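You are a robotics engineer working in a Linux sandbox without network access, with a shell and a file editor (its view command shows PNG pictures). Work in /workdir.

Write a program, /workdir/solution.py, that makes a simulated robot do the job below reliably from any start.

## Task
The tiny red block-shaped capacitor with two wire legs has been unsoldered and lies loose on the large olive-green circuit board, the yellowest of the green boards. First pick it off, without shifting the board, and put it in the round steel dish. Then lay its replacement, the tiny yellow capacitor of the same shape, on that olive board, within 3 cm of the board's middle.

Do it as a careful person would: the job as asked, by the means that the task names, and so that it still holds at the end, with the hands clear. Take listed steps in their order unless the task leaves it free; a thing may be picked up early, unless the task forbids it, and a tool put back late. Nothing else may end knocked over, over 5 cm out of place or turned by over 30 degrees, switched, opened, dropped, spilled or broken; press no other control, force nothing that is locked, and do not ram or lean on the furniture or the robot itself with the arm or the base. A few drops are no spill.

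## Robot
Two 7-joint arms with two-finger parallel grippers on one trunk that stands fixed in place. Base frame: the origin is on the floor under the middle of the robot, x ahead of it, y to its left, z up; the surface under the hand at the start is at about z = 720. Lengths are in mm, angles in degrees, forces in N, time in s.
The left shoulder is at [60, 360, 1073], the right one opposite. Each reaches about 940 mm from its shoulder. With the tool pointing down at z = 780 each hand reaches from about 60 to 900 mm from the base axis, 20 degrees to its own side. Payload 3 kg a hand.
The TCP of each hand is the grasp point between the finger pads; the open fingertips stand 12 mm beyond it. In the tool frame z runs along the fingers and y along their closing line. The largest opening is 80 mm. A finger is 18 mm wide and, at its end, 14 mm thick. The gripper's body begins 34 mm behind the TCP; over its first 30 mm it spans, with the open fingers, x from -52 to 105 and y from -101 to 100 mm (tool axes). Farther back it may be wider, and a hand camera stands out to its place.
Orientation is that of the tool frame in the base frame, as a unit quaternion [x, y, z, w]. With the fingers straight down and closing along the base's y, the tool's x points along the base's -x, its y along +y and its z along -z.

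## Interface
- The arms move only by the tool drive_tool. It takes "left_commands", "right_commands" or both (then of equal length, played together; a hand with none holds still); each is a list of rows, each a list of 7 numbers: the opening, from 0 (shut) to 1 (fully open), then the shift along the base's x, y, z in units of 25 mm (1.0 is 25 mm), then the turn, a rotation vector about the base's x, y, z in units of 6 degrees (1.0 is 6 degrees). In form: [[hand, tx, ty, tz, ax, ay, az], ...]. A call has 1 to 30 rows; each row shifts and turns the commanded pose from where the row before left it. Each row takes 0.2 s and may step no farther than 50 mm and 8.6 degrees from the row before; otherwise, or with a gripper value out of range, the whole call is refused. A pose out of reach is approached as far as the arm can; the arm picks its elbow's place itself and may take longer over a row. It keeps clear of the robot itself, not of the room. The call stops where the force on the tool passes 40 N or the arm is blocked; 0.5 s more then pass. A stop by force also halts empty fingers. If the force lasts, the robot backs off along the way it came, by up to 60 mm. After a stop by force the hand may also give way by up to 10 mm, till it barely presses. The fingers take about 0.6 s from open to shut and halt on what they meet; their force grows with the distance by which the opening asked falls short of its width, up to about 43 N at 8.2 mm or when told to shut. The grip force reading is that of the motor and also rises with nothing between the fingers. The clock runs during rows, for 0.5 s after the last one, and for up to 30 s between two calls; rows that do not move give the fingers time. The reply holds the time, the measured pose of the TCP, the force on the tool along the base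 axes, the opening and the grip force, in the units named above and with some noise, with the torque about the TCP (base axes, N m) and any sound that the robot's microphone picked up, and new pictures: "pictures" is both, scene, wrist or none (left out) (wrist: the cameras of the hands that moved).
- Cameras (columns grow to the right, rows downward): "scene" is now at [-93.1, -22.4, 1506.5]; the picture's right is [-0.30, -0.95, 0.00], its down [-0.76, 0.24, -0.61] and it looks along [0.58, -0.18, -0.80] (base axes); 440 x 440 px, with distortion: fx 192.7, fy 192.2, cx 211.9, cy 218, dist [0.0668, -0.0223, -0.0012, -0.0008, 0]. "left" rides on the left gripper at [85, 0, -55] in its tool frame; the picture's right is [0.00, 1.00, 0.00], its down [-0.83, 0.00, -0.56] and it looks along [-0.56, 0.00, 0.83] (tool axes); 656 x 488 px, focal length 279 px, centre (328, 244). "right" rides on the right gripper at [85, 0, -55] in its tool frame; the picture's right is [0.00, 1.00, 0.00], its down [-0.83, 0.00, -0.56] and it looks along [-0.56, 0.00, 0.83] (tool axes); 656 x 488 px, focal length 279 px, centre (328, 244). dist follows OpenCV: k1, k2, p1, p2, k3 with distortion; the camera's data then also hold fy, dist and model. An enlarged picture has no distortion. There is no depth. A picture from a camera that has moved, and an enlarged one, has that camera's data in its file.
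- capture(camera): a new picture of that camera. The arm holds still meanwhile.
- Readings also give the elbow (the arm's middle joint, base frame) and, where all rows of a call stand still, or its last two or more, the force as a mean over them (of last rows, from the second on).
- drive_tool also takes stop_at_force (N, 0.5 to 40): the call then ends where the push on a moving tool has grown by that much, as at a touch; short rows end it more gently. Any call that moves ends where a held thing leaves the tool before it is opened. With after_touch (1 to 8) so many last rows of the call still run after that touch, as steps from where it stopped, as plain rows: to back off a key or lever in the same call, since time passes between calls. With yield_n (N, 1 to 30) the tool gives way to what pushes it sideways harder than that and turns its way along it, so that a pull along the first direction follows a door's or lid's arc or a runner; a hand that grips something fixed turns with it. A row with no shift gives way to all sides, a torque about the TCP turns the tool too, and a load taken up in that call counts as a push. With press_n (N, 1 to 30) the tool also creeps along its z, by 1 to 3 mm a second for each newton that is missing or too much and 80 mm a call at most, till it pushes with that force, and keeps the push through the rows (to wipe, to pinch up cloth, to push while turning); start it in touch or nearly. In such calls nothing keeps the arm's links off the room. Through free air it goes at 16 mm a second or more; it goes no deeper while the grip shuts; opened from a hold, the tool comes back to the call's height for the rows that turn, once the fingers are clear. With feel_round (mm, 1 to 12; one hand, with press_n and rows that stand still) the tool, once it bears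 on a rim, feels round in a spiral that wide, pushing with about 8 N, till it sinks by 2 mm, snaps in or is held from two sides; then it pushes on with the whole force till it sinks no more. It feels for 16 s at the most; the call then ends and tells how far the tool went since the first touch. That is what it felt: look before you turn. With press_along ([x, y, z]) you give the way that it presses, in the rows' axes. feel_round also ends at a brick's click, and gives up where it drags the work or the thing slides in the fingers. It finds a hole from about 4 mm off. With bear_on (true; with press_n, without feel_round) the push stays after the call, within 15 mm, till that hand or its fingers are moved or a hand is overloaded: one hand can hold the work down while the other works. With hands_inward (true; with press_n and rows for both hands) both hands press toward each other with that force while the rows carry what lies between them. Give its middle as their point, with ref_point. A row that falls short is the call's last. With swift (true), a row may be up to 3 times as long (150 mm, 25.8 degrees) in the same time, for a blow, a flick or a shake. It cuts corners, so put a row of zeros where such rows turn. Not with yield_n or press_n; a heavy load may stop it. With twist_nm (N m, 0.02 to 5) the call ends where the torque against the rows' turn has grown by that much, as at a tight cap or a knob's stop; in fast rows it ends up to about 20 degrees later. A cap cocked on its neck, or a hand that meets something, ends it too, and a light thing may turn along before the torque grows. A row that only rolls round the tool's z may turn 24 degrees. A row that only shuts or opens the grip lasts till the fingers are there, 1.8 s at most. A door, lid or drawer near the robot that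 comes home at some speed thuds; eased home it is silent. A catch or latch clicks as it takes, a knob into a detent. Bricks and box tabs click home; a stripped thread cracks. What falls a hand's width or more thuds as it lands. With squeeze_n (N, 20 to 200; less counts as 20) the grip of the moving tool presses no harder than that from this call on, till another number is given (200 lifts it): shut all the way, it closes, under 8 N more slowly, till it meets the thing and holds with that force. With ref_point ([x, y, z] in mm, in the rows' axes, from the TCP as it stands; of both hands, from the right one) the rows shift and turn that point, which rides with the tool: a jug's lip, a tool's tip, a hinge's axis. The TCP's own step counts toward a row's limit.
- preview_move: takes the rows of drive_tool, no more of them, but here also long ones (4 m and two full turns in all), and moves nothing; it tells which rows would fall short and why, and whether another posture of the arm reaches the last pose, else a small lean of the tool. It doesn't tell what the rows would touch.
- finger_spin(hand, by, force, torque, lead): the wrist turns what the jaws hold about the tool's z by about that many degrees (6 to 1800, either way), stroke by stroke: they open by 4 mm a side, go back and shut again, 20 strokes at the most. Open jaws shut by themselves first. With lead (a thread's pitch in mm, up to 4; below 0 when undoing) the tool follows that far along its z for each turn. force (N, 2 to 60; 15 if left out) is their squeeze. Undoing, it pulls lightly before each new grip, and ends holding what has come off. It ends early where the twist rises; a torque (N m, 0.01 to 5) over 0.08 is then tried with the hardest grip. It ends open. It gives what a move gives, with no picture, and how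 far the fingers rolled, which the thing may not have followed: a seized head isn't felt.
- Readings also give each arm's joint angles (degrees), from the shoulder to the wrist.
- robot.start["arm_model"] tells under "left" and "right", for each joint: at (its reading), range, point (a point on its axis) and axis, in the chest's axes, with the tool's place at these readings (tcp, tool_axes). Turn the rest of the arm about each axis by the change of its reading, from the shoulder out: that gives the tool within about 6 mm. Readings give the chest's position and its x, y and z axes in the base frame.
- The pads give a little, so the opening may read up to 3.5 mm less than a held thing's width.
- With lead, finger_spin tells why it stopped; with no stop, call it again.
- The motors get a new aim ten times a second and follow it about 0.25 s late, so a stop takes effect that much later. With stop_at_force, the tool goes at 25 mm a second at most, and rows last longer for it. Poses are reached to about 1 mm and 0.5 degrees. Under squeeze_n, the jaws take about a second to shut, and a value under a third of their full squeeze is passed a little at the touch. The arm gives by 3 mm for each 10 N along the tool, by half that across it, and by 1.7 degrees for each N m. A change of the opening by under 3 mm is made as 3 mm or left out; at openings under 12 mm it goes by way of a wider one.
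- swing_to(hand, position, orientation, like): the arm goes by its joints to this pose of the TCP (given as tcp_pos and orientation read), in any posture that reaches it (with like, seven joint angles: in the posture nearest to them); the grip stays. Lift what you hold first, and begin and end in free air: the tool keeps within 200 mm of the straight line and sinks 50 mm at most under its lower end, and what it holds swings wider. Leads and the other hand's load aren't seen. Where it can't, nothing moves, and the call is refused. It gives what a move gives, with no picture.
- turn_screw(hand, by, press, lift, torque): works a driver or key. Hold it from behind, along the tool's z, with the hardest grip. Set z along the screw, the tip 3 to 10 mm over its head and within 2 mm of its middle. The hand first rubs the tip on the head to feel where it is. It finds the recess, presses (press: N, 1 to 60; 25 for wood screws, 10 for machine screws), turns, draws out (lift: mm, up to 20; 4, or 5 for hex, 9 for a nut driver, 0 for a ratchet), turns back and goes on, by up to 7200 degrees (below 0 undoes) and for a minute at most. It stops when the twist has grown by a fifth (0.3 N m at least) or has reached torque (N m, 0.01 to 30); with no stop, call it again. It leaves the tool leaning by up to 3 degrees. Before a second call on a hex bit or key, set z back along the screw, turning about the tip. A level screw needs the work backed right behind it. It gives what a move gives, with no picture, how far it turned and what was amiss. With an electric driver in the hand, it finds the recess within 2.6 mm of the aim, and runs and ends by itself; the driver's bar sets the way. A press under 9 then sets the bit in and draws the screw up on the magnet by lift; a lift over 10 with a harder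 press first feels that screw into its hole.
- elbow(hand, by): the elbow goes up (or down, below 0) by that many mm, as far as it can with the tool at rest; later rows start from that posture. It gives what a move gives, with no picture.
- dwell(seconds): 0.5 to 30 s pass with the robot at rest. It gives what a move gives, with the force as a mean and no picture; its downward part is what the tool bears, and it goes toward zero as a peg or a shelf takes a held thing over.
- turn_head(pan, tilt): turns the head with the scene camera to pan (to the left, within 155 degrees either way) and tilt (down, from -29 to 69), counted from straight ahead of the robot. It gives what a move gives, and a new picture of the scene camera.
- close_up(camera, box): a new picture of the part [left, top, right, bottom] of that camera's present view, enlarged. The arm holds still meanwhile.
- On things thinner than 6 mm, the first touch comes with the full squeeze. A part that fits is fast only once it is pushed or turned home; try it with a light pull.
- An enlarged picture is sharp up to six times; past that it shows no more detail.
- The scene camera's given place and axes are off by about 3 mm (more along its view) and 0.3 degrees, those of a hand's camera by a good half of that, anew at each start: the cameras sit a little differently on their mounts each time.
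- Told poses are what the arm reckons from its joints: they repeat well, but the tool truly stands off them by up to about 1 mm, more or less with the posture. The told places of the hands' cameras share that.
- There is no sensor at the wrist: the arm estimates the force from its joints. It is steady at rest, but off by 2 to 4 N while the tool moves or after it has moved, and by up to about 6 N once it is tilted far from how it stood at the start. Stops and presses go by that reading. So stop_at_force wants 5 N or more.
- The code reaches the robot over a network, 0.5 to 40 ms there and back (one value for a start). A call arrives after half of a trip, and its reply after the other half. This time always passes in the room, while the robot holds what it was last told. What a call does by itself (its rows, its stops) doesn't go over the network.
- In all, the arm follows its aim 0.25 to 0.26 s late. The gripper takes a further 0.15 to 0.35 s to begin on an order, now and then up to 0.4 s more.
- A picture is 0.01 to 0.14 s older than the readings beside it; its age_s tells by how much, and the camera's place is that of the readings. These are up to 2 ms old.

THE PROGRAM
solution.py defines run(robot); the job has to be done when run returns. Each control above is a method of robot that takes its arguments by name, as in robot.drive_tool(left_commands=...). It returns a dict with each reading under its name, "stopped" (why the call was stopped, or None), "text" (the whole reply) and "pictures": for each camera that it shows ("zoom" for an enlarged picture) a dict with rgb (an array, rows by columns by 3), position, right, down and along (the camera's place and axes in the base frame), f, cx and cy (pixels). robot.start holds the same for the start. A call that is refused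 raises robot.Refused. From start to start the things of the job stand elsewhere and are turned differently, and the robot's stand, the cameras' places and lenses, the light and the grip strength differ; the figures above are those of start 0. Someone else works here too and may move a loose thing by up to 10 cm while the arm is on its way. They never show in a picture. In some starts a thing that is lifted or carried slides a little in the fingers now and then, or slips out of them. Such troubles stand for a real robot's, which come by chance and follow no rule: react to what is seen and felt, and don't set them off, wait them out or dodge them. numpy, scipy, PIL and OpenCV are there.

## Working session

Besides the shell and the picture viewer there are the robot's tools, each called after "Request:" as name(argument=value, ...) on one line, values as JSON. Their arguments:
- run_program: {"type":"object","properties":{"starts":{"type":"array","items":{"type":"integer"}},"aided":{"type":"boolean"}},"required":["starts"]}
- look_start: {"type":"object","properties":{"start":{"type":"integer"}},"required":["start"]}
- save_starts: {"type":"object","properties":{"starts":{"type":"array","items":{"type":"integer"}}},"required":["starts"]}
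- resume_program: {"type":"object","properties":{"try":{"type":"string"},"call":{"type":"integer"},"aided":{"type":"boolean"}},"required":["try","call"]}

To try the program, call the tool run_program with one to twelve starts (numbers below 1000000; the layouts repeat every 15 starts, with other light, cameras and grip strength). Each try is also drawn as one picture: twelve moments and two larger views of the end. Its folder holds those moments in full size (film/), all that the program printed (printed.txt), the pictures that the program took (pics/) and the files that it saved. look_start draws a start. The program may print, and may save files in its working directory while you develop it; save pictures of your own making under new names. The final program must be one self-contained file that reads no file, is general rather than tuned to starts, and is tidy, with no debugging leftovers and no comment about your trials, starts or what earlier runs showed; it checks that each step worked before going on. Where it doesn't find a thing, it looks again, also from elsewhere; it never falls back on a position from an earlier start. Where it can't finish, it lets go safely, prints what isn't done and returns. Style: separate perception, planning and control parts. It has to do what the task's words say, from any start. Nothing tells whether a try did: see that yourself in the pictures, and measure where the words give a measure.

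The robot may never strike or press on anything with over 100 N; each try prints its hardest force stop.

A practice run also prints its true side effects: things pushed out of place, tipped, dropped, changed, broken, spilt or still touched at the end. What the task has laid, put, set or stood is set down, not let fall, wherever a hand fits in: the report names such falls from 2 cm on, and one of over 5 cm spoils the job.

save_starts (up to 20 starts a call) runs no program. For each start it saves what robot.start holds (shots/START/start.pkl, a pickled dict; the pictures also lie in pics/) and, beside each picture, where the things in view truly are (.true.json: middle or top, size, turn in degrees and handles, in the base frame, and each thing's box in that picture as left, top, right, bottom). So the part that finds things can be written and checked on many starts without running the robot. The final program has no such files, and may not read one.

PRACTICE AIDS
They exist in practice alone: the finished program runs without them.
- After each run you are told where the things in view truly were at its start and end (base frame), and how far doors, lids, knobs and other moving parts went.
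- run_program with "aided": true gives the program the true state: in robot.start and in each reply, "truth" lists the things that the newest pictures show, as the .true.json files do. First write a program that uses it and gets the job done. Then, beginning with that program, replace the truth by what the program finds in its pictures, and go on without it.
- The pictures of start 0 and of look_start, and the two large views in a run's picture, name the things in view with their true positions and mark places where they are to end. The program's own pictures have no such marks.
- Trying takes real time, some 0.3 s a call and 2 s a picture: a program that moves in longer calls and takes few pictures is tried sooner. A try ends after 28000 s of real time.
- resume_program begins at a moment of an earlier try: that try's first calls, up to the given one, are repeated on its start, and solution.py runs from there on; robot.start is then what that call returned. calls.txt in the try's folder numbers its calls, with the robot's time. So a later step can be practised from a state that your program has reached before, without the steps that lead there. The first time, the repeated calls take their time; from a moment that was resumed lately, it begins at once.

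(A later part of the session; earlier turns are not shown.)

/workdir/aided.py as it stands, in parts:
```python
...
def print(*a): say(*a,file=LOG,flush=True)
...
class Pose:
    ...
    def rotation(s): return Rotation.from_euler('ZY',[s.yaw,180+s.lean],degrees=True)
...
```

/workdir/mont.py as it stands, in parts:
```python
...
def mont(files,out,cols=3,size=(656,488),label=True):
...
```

View /workdir/my/a.png

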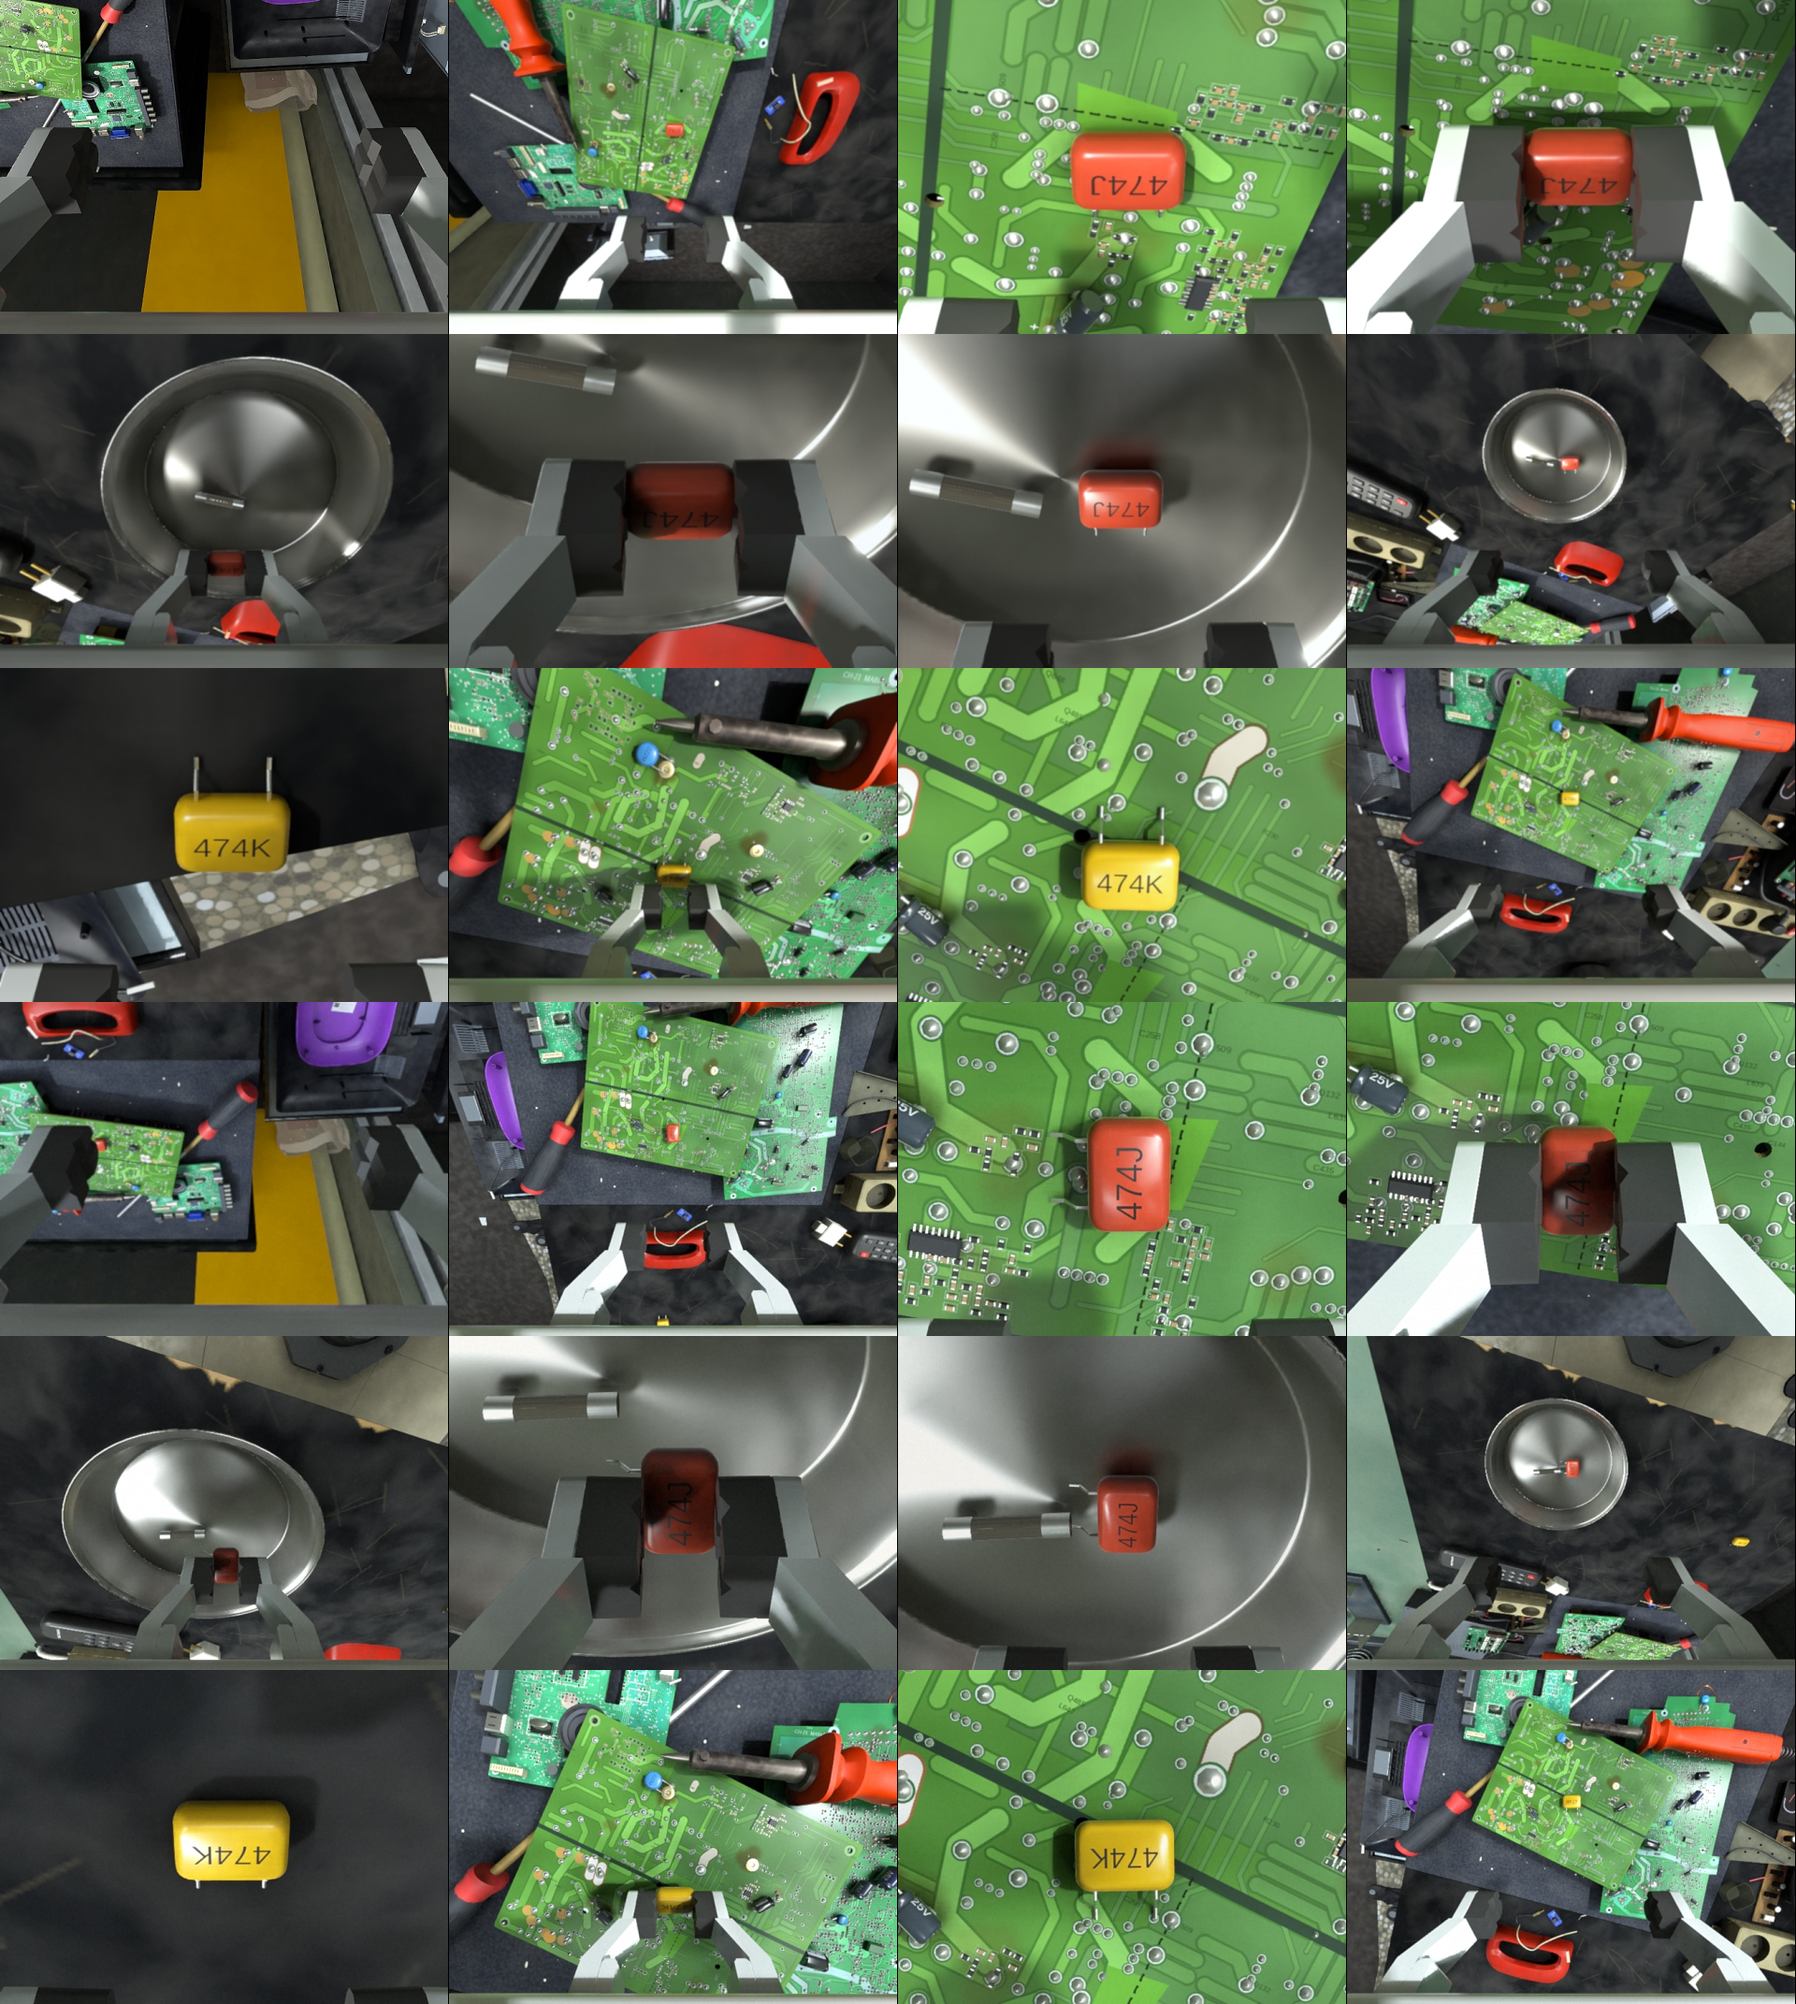

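```bash
cd /workdir; cat > per.py <<'E'
import itertools
import cv2
import numpy as np
from scipy import ndimage, optimize
from scipy.spatial.transform import Rotation
UP=np.array([0,0,1.])
class View:
    def __init__(self, picture, shift=0.0):
        self.rgb = np.asarray(picture["rgb"], np.float32) / 255
        self.eye = np.asarray(picture["position"], float) + shift
        self.axes = np.array([picture[k] for k in ("right", "down", "along")], float)
        self.focal = picture["f"]
        self.middle = np.array([picture["cx"], picture["cy"]]) - 0.5
    def project(self, points):
        local = (np.asarray(points) - self.eye) @ self.axes.T
        return self.middle + self.focal * local[..., :2] / np.maximum(local[..., 2:], 1.0)
    def rays(self, pixels):
        return (np.asarray(pixels) - self.middle) / self.focal @ self.axes[:2] + self.axes[2]
    def on_level(self, pixels, z):
        rays = self.rays(pixels)
        return self.eye + rays * (z - self.eye[2]) / rays[..., 2:]
def sample(image, pixels):
    return cv2.remap(image, pixels.astype(np.float32), None, cv2.INTER_LINEAR)

def finger_edges(opening, pad=10., outer=15., tip=(7.6,11), top=-6.5):
    edges=[]
    for side in (-1,1):
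        y=lambda d: side*(opening/2+d)
        edges+=[((9,y(pad),-5),(9,y(pad),7)),((9,y(outer),-5),(9,y(outer),7)),((tip[0],y(2),tip[1]),(tip[0],y(14),tip[1])),((-9,y(2),top),(-9,y(8),top))]
    return np.array(edges,float)
def mount_error(view, tcp, rotation, opening, full=False, **kw):
    ends = tcp + finger_edges(opening,**kw) @ rotation.as_matrix().T
    points = np.linspace(ends[:,0], ends[:,1], 16)
    run = np.diff(view.project(ends),axis=1)[:,0]; run/=np.linalg.norm(run,axis=1,keepdims=True)
    best = np.zeros(3)
    for span, blur in ((6.0, 0.45), (0.8, 0.2)):
        smooth = cv2.GaussianBlur(np.sqrt(view.rgb), (0,0), blur*view.focal/100)
        dx, dy = cv2.Sobel(smooth,-1,1,0), cv2.Sobel(smooth,-1,0,1)
        shifts = best + np.array(list(itertools.product(np.linspace(-span,span,21),repeat=3)))
        px = view.project(points.reshape(1,-1,3) - rotation.apply(shifts)[:,None])
        r=np.tile(run,(16,1))
        step = np.linalg.norm(sample(dx,px)*r[:,1:] - sample(dy,px)*r[:,:1],axis=2)
        score = np.sqrt(step).mean(1)
        best = shifts[score.argmax()]
    return (best,score.max()) if full else best
E
cat > data.py <<'E'
import pickle,glob,numpy as np,cv2
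np.set_printoptions(precision=2,suppress=True,linewidth=200)
def runs(pat='runs/00[56]_start*'):
    for d in sorted(glob.glob(pat),key=lambda d:(int(d.split('start')[1]),d)):
        yield d.split('/')[1],pickle.load(open(d+'/pics.pkl','rb'))
E
python3 - <<'E'
from per import *; from data import *; from mont import mont
import time
ims=[]; A=[]
for n,P in runs():
    if n=='005_start6': continue
    out=[]
    for p in P:
        h,t=p['tag']
        if t not in('fingers','start'): continue
        v=View(p); st=p['st']; tcp=np.array(st[h+'_tcp_pos']); R=Rotation.from_quat(st[h+'_orientation'])
        t0=time.time(); e,sc=mount_error(v,tcp,R,st[h+'_width'],True); out.append((h,e))
        if t=='fingers':
            A.append(e)
            im=cv2.resize(p['rgb'][...,::-1],None,fx=2,fy=2,interpolation=cv2.INTER_CUBIC); v.eye+=R.apply(e)
            for a,b in v.project(tcp+finger_edges(80)@R.as_matrix().T):
                for q in np.linspace(a,b,5): cv2.circle(im,tuple(np.round(q*2+.5).astype(int)),2,(255,0,255),-1)
            ims.append(np.hstack([im[330:680,:330],im[330:680,-330:]]))
    print(n,*[e for h,e in sorted(out,key=lambda t:t[0])])
print(np.mean(A[::2],0),np.mean(A[1::2],0),np.std(A,0),time.time()-t0)
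mont(ims[:6],'my/a.png',3,(660,350))
E
```

```text
005_start1 [ 1.96  0.   -0.08] [ 1.88  0.   -0.16] [ 2.84 -1.12 -3.36] [ 2.56  3.6  -3.16]
005_start2 [ 1.96 -1.2  -1.44] [ 1.96 -1.28 -1.36] [ 1.36  2.24 -3.6 ] [ 5.12  4.72 -6.08]
006_start3 [ 5.92 -3.44 -4.04] [ 2.08 -0.96 -1.96] [ 1.88  0.24 -4.8 ] [ 1.96  0.16 -5.64]
006_start4 [ 4.2  -4.04 -0.16] [ 4.2  -4.12 -0.32] [ 0.    1.36 -2.8 ] [-0.08  1.2  -2.56]
006_start5 [ 0.52 -0.44  1.04] [ 0.44 -0.44  0.96] [ 1.64  1.56 -1.28] [ 1.72  1.44 -1.12]
006_start6 [-1.88  0.44  1.52] [-0.44  1.36  0.76] [ 4.12  2.48 -3.36] [ 3.88  2.56 -3.44]
005_start7 [ 0.08 -1.12 -2.2 ] [ 0.16 -1.04 -2.12] [-2.48  1.88  2.56] [0.96 4.28 0.16]
006_start8 [-0.76  1.72  2.  ] [ 2.84 -0.68 -0.96] [ 2.68 -1.04 -5.16] [ 2.76  3.76 -5.24]
006_start9 [ 2.16 -0.84 -2.16] [ 2.04 -0.84 -2.08] [ 5.92  2.56 -4.04] [ 5.92  2.4  -4.2 ]
006_start10 [ 4.96  1.64 -1.44] [ 1.12 -1.04  0.36] [ 3.6   0.16 -1.96] [ 3.6   0.16 -1.96]
006_start11 [ 0.88 -0.52 -3.04] [ 0.88 -0.68 -3.28] [ 2.56 -2.84 -4.44] [ 2.56 -3.   -4.44]
006_start12 [ 1.12 -1.36  1.48] [ 1.04 -1.36  1.48] [ 2.12  0.36 -1.44] [ 1.96  0.16 -1.28]
006_start13 [ 1.48  0.52 -2.64] [ 1.44  0.52 -2.56] [1.28 0.   0.32] [ 5.32  2.24 -3.08]
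006_start14 [ 2.16 -0.44 -3.04] [ 2.08 -0.52 -2.96] [0.16 1.88 0.56] [ 0.28  1.72 -0.68]
006_start15 [0.   0.76 0.28] [0.08 0.6  0.44] [ 2.04  0.08 -2.32] [ 1.96  0.08 -2.32]
[ 1.45 -0.7  -0.92] [ 2.7  1.7 -3. ] [1.59 2.01 1.95] 0.3562655448913574
```

View /workdir/my/a.png

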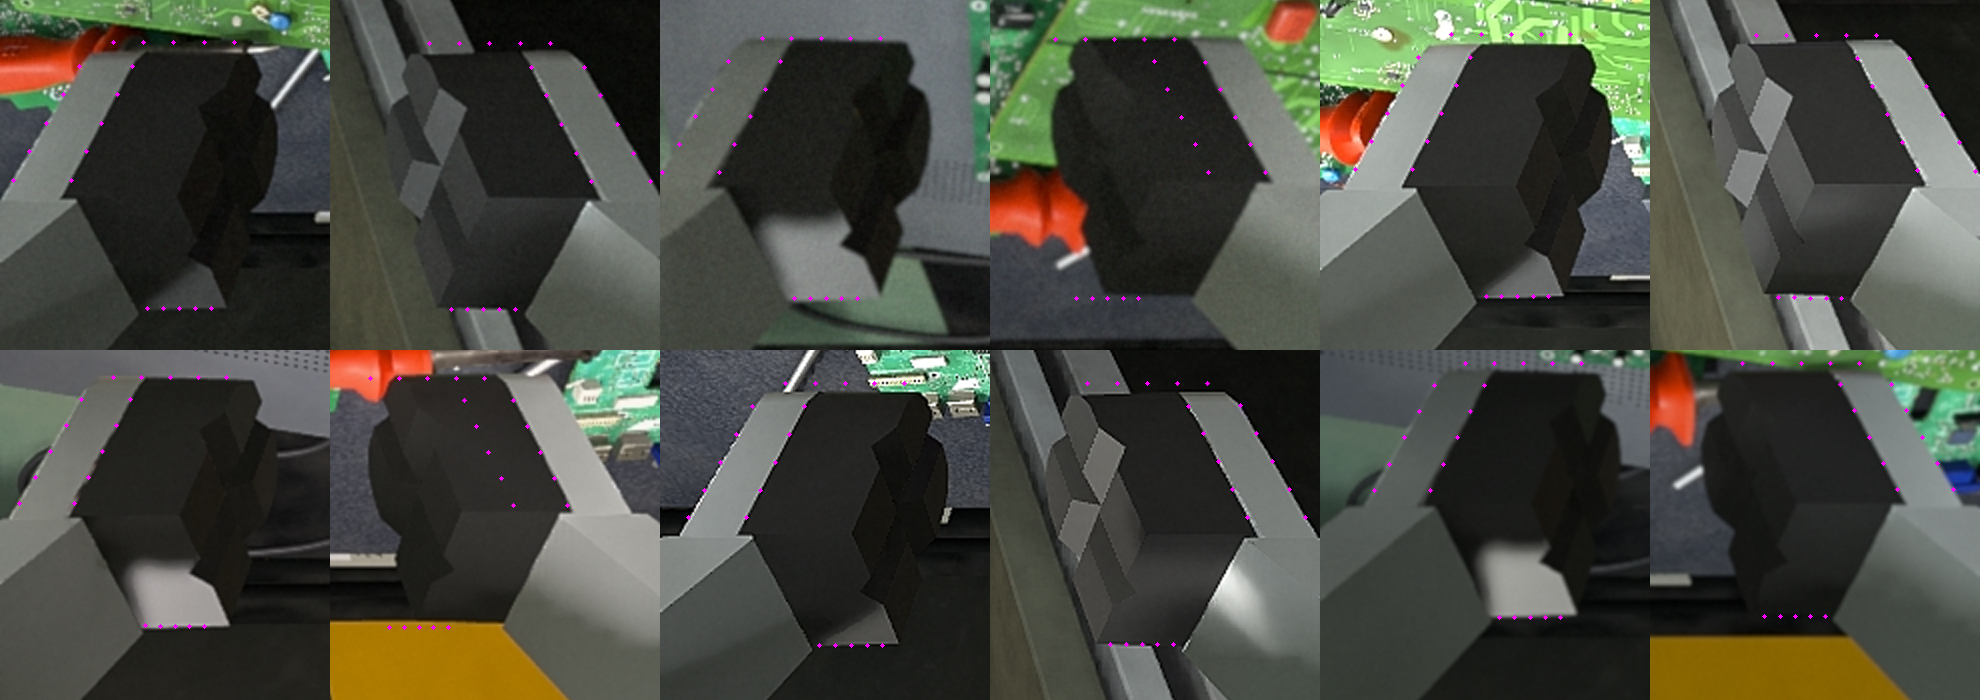

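```bash
cd /workdir; cat >> per.py <<'E'

HUES={'red':(5,16),'yellow':(49,14)}
def hsv_of(rgb,blur=1.0):
    return np.moveaxis(cv2.cvtColor(cv2.GaussianBlur(rgb,(0,0),blur),cv2.COLOR_RGB2HSV),2,0)
def colour_mask(rgb,colour,smin=0.5):
    hue,sat,val=hsv_of(rgb)
    middle,spread=HUES[colour]
    return (np.abs((hue-middle+180)%360-180)<spread)&(sat>smin)&(val>0.15)
def hulls(mask):
    found,_=cv2.findContours(mask.astype(np.uint8),cv2.RETR_EXTERNAL,cv2.CHAIN_APPROX_SIMPLE)
    return [cv2.convexHull(c)[:,0].astype(np.float32) for c in found]
def tangent_planes(view,hull,count=36):
    angle=np.linspace(0,2*np.pi,count,endpoint=False)
    out=np.c_[np.cos(angle),np.sin(angle)]
    reach=((hull-view.middle)@out.T).max(0)+0.5
    normals=np.c_[out,-reach/view.focal]@view.axes
    normals/=np.linalg.norm(normals,axis=1,keepdims=True)
    return np.c_[normals,normals@view.eye]
def fit_block(planes,guess,half=(10,7,4),r=2.5):
    n,d=planes[:,:3],planes[:,3]; half=np.array(half,float)
    def gaps(q):
        axes=Rotation.from_euler('z',q[3],degrees=True).as_matrix()
        return n@q[:3]+np.abs(n@axes)@(half-r)+r+q[4]-d
    f=min((optimize.least_squares(gaps,[*guess,y,0],loss='soft_l1',f_scale=0.15) for y in (20,65,110,155)),key=lambda f:f.cost)
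    return f.x,f.fun
E
python3 - <<'E'
from per import *; from data import *; from mont import mont
S=[];ims=[]
for n,P in runs():
    if n=='005_start6': continue
    k=0
    for a,b in zip(P,P[1:]):
        if a['tag'][1]!='capA': continue
        col='red' if k==0 else 'yellow'; k+=1
        t=b['T']['red film capacitor' if col=='red' else 'new yellow film capacitor']; y=np.radians(t['yaw']); c=np.array(t['centre'])+4*np.array([np.cos(y),np.sin(y),0])
        pl=[]
        for p in (a,b):
            v=View(p); H=max(hulls(colour_mask(v.rgb,col)),key=cv2.contourArea); pl.append(tangent_planes(v,H))
            im=p['rgb'][...,::-1].copy(); cv2.polylines(im,[H.astype(int)],True,(255,0,255),1); ims.append(im[120:380,200:460])
        S.append((n,col,a['tag'][0],np.vstack(pl),c,t['yaw'],Rotation.from_quat(b['st'][a['tag'][0]+'_orientation'])))
def tot(q): return np.concatenate([fit_block(s[3],s[4],(10,q[0],q[1]),q[2])[1] for s in S[::3]])
f=optimize.least_squares(tot,[7,4,2.5],diff_step=0.01,max_nfev=6,loss='soft_l1',f_scale=.1); print(f.x)
out=[]
for s in S:
    x,res=fit_block(s[3],s[4],(10,*f.x[:2]),f.x[2]); e=s[6].inv().apply(s[4]-x[:3])
    print(s[0],s[1],s[2],'tool offs',e,'dyaw %.1f bias %.2f rms %.2f'%((x[3]-s[5])%180-90,x[4],res.std())); out.append((s[0],s[1],s[2],e))
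pickle.dump(out,open('my/offs.pkl','wb'))
mont(ims[:48],'my/a.png',12,(160,160))
E
```

```text
[6.83 3.15 2.73]
005_start1 red left tool offs [ 0.94 -0.47  3.11] dyaw 0.1 bias -0.11 rms 0.27
005_start1 yellow right tool offs [-2.58  1.77  0.26] dyaw -0.3 bias 0.97 rms 0.14
005_start2 red right tool offs [-0.04  2.25 -0.75] dyaw -0.8 bias 0.44 rms 0.15
005_start2 yellow left tool offs [ 1.54 -1.45  0.18] dyaw -1.0 bias 0.93 rms 0.17
006_start3 red right tool offs [ 2.62  0.2  -3.17] dyaw -1.1 bias 0.52 rms 0.16
006_start3 yellow right tool offs [ 1.65 -0.39 -3.8 ] dyaw -0.8 bias 0.95 rms 0.17
006_start3 yellow right tool offs [-0.01  1.38 -1.81] dyaw 1.7 bias 0.63 rms 0.12
006_start4 red left tool offs [-0.15 -1.15  5.22] dyaw -0.1 bias -0.02 rms 0.24
006_start4 yellow left tool offs [-1.13 -1.56  5.41] dyaw -1.4 bias 0.78 rms 0.12
006_start5 red right tool offs [1.17 1.53 1.41] dyaw -0.9 bias 0.48 rms 0.16
006_start5 yellow right tool offs [0.49 1.06 1.19] dyaw -1.4 bias 0.94 rms 0.19
006_start6 red right tool offs [-1.23  0.26  1.79] dyaw -0.2 bias 0.37 rms 0.10
006_start6 yellow right tool offs [-0.77  0.45  0.08] dyaw 1.0 bias 0.95 rms 0.21
005_start7 red left tool offs [-1.65 -0.85  1.99] dyaw 0.3 bias -0.14 rms 0.23
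005_start7 yellow left tool offs [-2.03 -1.    1.58] dyaw -0.8 bias 0.69 rms 0.18
006_start8 red left tool offs [-2.68  1.63  4.58] dyaw 0.1 bias -0.04 rms 0.33
006_start8 yellow right tool offs [-1.28  1.74 -2.29] dyaw -1.0 bias 0.98 rms 0.33
006_start9 red right tool offs [ 0.04 -0.32  0.21] dyaw -0.3 bias 0.28 rms 0.13
006_start9 yellow right tool offs [ 0.56 -0.01 -0.89] dyaw 0.8 bias 0.93 rms 0.16
006_start10 red left tool offs [-0.99 -1.25  5.28] dyaw -0.0 bias -0.17 rms 0.23
006_start10 yellow left tool offs [-0.46 -1.53  2.81] dyaw 0.9 bias 0.87 rms 0.17
006_start11 red left tool offs [-0.25 -0.45 -0.63] dyaw -0.0 bias 0.03 rms 0.29
006_start11 yellow left tool offs [-1.31 -0.08 -1.78] dyaw -1.0 bias 0.88 rms 0.24
006_start11 yellow left tool offs [-0.9   0.17 -1.41] dyaw 1.0 bias 0.91 rms 0.18
006_start12 red left tool offs [ 0.28 -1.57  3.15] dyaw -0.6 bias 0.38 rms 0.18
006_start12 yellow left tool offs [ 1.   -1.14  2.87] dyaw 0.8 bias 1.01 rms 0.15
006_start13 red left tool offs [0.04 1.12 0.83] dyaw 0.0 bias -0.05 rms 0.24
006_start13 yellow right tool offs [-0.62  0.84  1.68] dyaw 0.8 bias 0.88 rms 0.19
006_start14 red right tool offs [-1.11  1.77  1.82] dyaw -1.2 bias 0.43 rms 0.16
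006_start14 yellow left tool offs [ 0.31 -0.59 -1.65] dyaw -0.9 bias 0.91 rms 0.44
006_start15 red left tool offs [0.36 0.28 3.6 ] dyaw 0.3 bias 0.03 rms 0.25
006_start15 yellow left tool offs [-2.12  1.    4.15] dyaw -0.6 bias 0.88 rms 0.17
```

View /workdir/my/a.png

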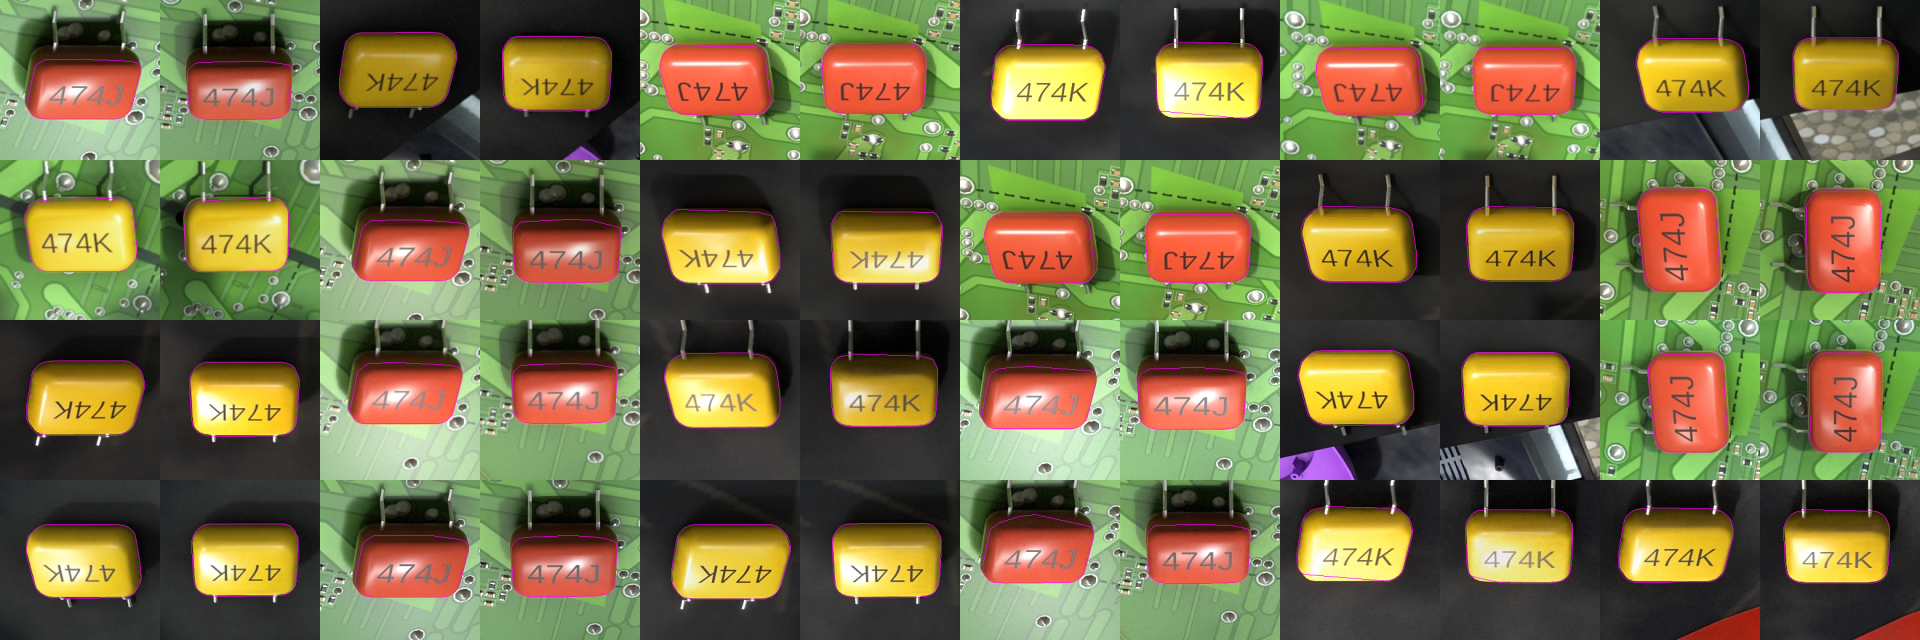

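```bash
cd /workdir; cat > t1.py <<'E'
from per import *; from data import *; from mont import mont
LOOSE={'red':(-25,50,0.3),'yellow':(35,68,0.3)}
def outline(v,col):
    H=max(hulls(colour_mask(v.rgb,col)),key=cv2.contourArea)
    core=cv2.fillConvexPoly(np.zeros(v.rgb.shape[:2],np.uint8),H.astype(int),1)
    near=ndimage.distance_transform_edt(core==0)<0.2*np.sqrt(core.sum())
    hue,sat,val=hsv_of(v.rgb,1.2); lo,hi,sm=LOOSE[col]
    m=((hue-lo)%360<hi-lo)&(sat>sm)&(sat*val>0.05)&near
    m=cv2.morphologyEx((m|core).astype(np.uint8),cv2.MORPH_OPEN,cv2.getStructuringElement(cv2.MORPH_ELLIPSE,(21,21)))
    return max(hulls(m),key=cv2.contourArea)
S=[];ims=[]
for n,P in runs():
    if n=='005_start6': continue
    k=0
    for a,b in zip(P,P[1:]):
        if a['tag'][1]!='capA': continue
        col='red' if k==0 else 'yellow'; k+=1
        t=b['T']['red film capacitor' if col=='red' else 'new yellow film capacitor']; y=np.radians(t['yaw']); c=np.array(t['centre'])+4*np.array([np.cos(y),np.sin(y),0])
        pl=[]
        for p in (a,b):
            v=View(p); H=outline(v,col); pl.append(tangent_planes(v,H))
            im=p['rgb'][...,::-1].copy(); cv2.polylines(im,[H.astype(int)],True,(255,0,255),1); ims.append(im[120:380,200:460])
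        S.append((n,col,a['tag'][0],np.vstack(pl),c,t['yaw'],Rotation.from_quat(b['st'][a['tag'][0]+'_orientation'])))
def tot(q): return np.concatenate([fit_block(s[3],s[4],(10,q[0],q[1]),q[2])[1] for s in S[::3]])
f=optimize.least_squares(tot,[7,4,2.5],diff_step=0.01,max_nfev=6,loss='soft_l1',f_scale=.1); print(f.x)
out=[]
for s in S:
    x,res=fit_block(s[3],s[4],(10,7,4),f.x[2]); e=s[6].inv().apply(s[4]-x[:3])
    print(s[0],s[1],s[2],'tool offs',e,'dyaw %.1f bias %.2f rms %.2f'%((x[3]-s[5])%180-90,x[4],res.std())); out.append((s[0],s[1],s[2],e))
pickle.dump(out,open('my/offs.pkl','wb'))
mont(ims[:36],'my/a.png',12,(160,160))
E
python3 t1.py
```

```text
[7.02 3.77 2.92]
005_start1 red left tool offs [ 0.77 -0.45  1.85] dyaw -0.8 bias 0.34 rms 0.14
005_start1 yellow right tool offs [-2.62  1.77  0.2 ] dyaw 0.0 bias 0.79 rms 0.08
005_start2 red right tool offs [-0.02  2.23 -1.05] dyaw 0.2 bias 0.42 rms 0.08
005_start2 yellow left tool offs [ 1.57 -1.42  0.02] dyaw 0.2 bias 0.77 rms 0.12
006_start3 red right tool offs [ 2.55  0.17 -3.35] dyaw -0.2 bias 0.50 rms 0.09
006_start3 yellow right tool offs [ 1.46 -0.48 -3.65] dyaw -0.5 bias 0.75 rms 0.10
006_start3 yellow right tool offs [ 0.14  1.44 -2.15] dyaw 0.9 bias 0.47 rms 0.14
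006_start4 red left tool offs [-0.33 -1.12  4.03] dyaw -0.9 bias 0.40 rms 0.14
006_start4 yellow left tool offs [-1.25 -1.61  5.3 ] dyaw -0.5 bias 0.61 rms 0.08
006_start5 red right tool offs [1.16 1.51 1.17] dyaw -0.2 bias 0.45 rms 0.09
006_start5 yellow right tool offs [0.46 1.01 1.1 ] dyaw -1.0 bias 0.74 rms 0.08
006_start6 red right tool offs [-1.14  0.32  1.47] dyaw 0.1 bias 0.43 rms 0.10
006_start6 yellow right tool offs [-0.85  0.44 -0.  ] dyaw 0.2 bias 0.79 rms 0.18
005_start7 red left tool offs [-1.69 -0.83  0.58] dyaw -0.6 bias 0.32 rms 0.13
005_start7 yellow left tool offs [-2.14 -1.07  1.47] dyaw 0.5 bias 0.58 rms 0.14
006_start8 red left tool offs [-2.81  1.67  3.23] dyaw -1.6 bias 0.36 rms 0.24
006_start8 yellow right tool offs [-1.15  1.75 -2.54] dyaw -0.0 bias 0.88 rms 0.30
006_start9 red right tool offs [ 0.17 -0.25 -0.15] dyaw -0.0 bias 0.35 rms 0.10
006_start9 yellow right tool offs [ 0.43 -0.03 -0.82] dyaw -0.0 bias 0.69 rms 0.07
006_start10 red left tool offs [-1.14 -1.24  4.  ] dyaw -1.0 bias 0.22 rms 0.14
006_start10 yellow left tool offs [-0.5  -1.54  2.76] dyaw 0.6 bias 0.66 rms 0.09
006_start11 red left tool offs [-0.34 -0.41 -1.81] dyaw -0.7 bias 0.40 rms 0.16
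006_start11 yellow left tool offs [-1.26 -0.03 -1.82] dyaw 0.1 bias 0.72 rms 0.19
006_start11 yellow left tool offs [-0.87  0.14 -1.64] dyaw 0.1 bias 0.69 rms 0.10
006_start12 red left tool offs [ 0.68 -1.49  2.2 ] dyaw 0.1 bias 0.51 rms 0.12
006_start12 yellow left tool offs [ 0.9  -1.17  2.86] dyaw 0.2 bias 0.78 rms 0.09
006_start13 red left tool offs [-0.11  1.13 -0.38] dyaw -0.6 bias 0.38 rms 0.11
006_start13 yellow right tool offs [-0.65  0.82  1.64] dyaw 0.1 bias 0.66 rms 0.10
006_start14 red right tool offs [-1.08  1.75  1.52] dyaw -0.3 bias 0.45 rms 0.11
006_start14 yellow left tool offs [ 0.31 -0.59 -1.68] dyaw 0.3 bias 0.70 rms 0.38
006_start15 red left tool offs [0.2  0.3  2.35] dyaw -0.7 bias 0.48 rms 0.13
006_start15 yellow left tool offs [-2.17  1.02  4.15] dyaw -0.1 bias 0.69 rms 0.11
```

View /workdir/my/a.png

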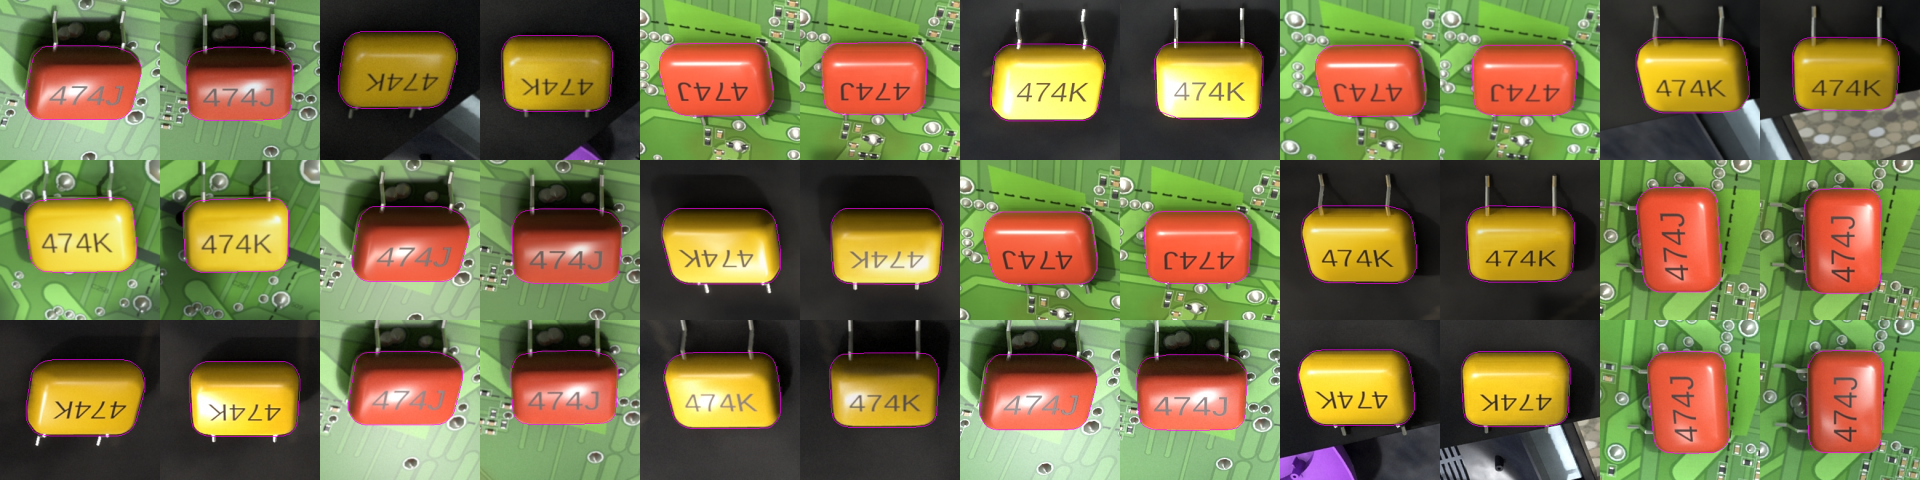

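```bash
cd /workdir; cat > t2.py <<'E'
from per import *; from data import *; from mont import mont
offs=pickle.load(open('my/offs.pkl','rb'))
def align(view,tcp,R,start):
    E=[];sg=[]
    for s in (-1,1):
        E+=[((9,s*50,-4),(9,s*50,6)),((7.6,s*42,11),(7.6,s*54,11))]
    ends=tcp+np.array(E,float)@R.as_matrix().T; pts=np.linspace(ends[:,0],ends[:,1],16)
    run=np.diff(view.project(ends),axis=1)[:,0]; run/=np.linalg.norm(run,axis=1,keepdims=True); r=np.tile(run,(16,1)); best=start
    for span,blur in ((2.5,.3),(.4,.2)):
        sm=cv2.GaussianBlur(np.sqrt(view.rgb),(0,0),blur*view.focal/100); dx,dy=cv2.Sobel(sm,-1,1,0),cv2.Sobel(sm,-1,0,1)
        sh=best+np.array(list(itertools.product(np.linspace(-span,span,21),repeat=3)))
        px=view.project(pts.reshape(1,-1,3)-R.apply(sh)[:,None])
        best=sh[np.sqrt(np.linalg.norm(sample(dx,px)*r[:,1:]-sample(dy,px)*r[:,:1],axis=2)).mean(1).argmax()]
    return best
acc=[];D={'left':[],'right':[]};C={'left':[],'right':[]}
for n,P in runs():
    for p in P:
        h,t=p['tag']; o=[e for a,b,c,e in offs if a==n and c==h]
        if t!='fingers' or not o: continue
        v=View(p); st=p['st']; tcp=np.array(st[h+'_tcp_pos']); R=Rotation.from_quat(st[h+'_orientation'])
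        e=align(v,tcp,R,np.mean(o,0)); D[h].append(e-np.mean(o,0)); v.eye+=R.apply(e); C[h].append(R.inv().apply(v.eye-tcp))
        Y,Z=np.meshgrid(np.arange(30,70,.05),np.arange(16,-24,-.05))
        for s in (-1,1): acc.append(sample(np.sqrt(v.rgb),v.project(tcp+np.dstack([0*Y+9,s*Y,Z])@R.as_matrix().T)))
for h in D: print(h,'finger-cap',np.median(D[h],0),np.std(D[h],0),'cam',np.mean(C[h],0),np.std(C[h],0)); print(np.array(D[h]).T)
m=np.mean(acc,0); g=np.mean([np.linalg.norm(np.hypot(cv2.Sobel(a,-1,1,0),cv2.Sobel(a,-1,0,1)),axis=2) for a in acc],0); g=np.dstack([g/g.max()]*3)
o=[]
for im in (m[...,::-1],g):
    im=(im*255).astype(np.uint8).copy()
    for k in range(0,40,5):
        cv2.line(im,(k*20,0),(k*20,800),(0,0,200),1); cv2.line(im,(0,k*20+20),(800,k*20+20),(0,0,200),1); cv2.putText(im,str(30+k),(k*20+2,12),0,.4,(0,255,255)); cv2.putText(im,str(15-k),(770,k*20+18),0,.4,(0,255,255))
    o.append(im)
cv2.imwrite('my/a.png',np.hstack(o))
E
python3 t2.py
```

```text
left finger-cap [ 1.17 -0.04 -0.75] [1.31 0.96 1.31] cam [ 85.44  -0.59 -54.77] [1.81 1.08 2.09]
[[ 1.12  0.21  1.29  2.12 -1.66  1.88  1.63  0.29  1.54 -1.96  1.17]
 [ 0.5   0.17 -0.13 -0.04 -2.42  0.37 -0.54  0.   -0.58 -2.33  0.  ]
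 [-0.75 -0.21 -1.95 -2.04  1.75 -1.8  -0.68 -0.08 -1.12  1.92 -1.63]]
right finger-cap [ 1.16 -0.21 -1.12] [0.53 0.34 0.67] cam [ 86.57  -0.21 -56.06] [1.07 0.79 1.7 ]
[[ 1.41  1.13  0.54  1.    1.16  0.25  1.71  2.08  1.42]
 [-0.58 -0.13 -0.21  0.13 -0.37 -0.58  0.08 -1.   -0.08]
 [-0.16 -1.75 -1.54 -1.   -1.12  0.45 -0.63 -1.5  -1.21]]
```

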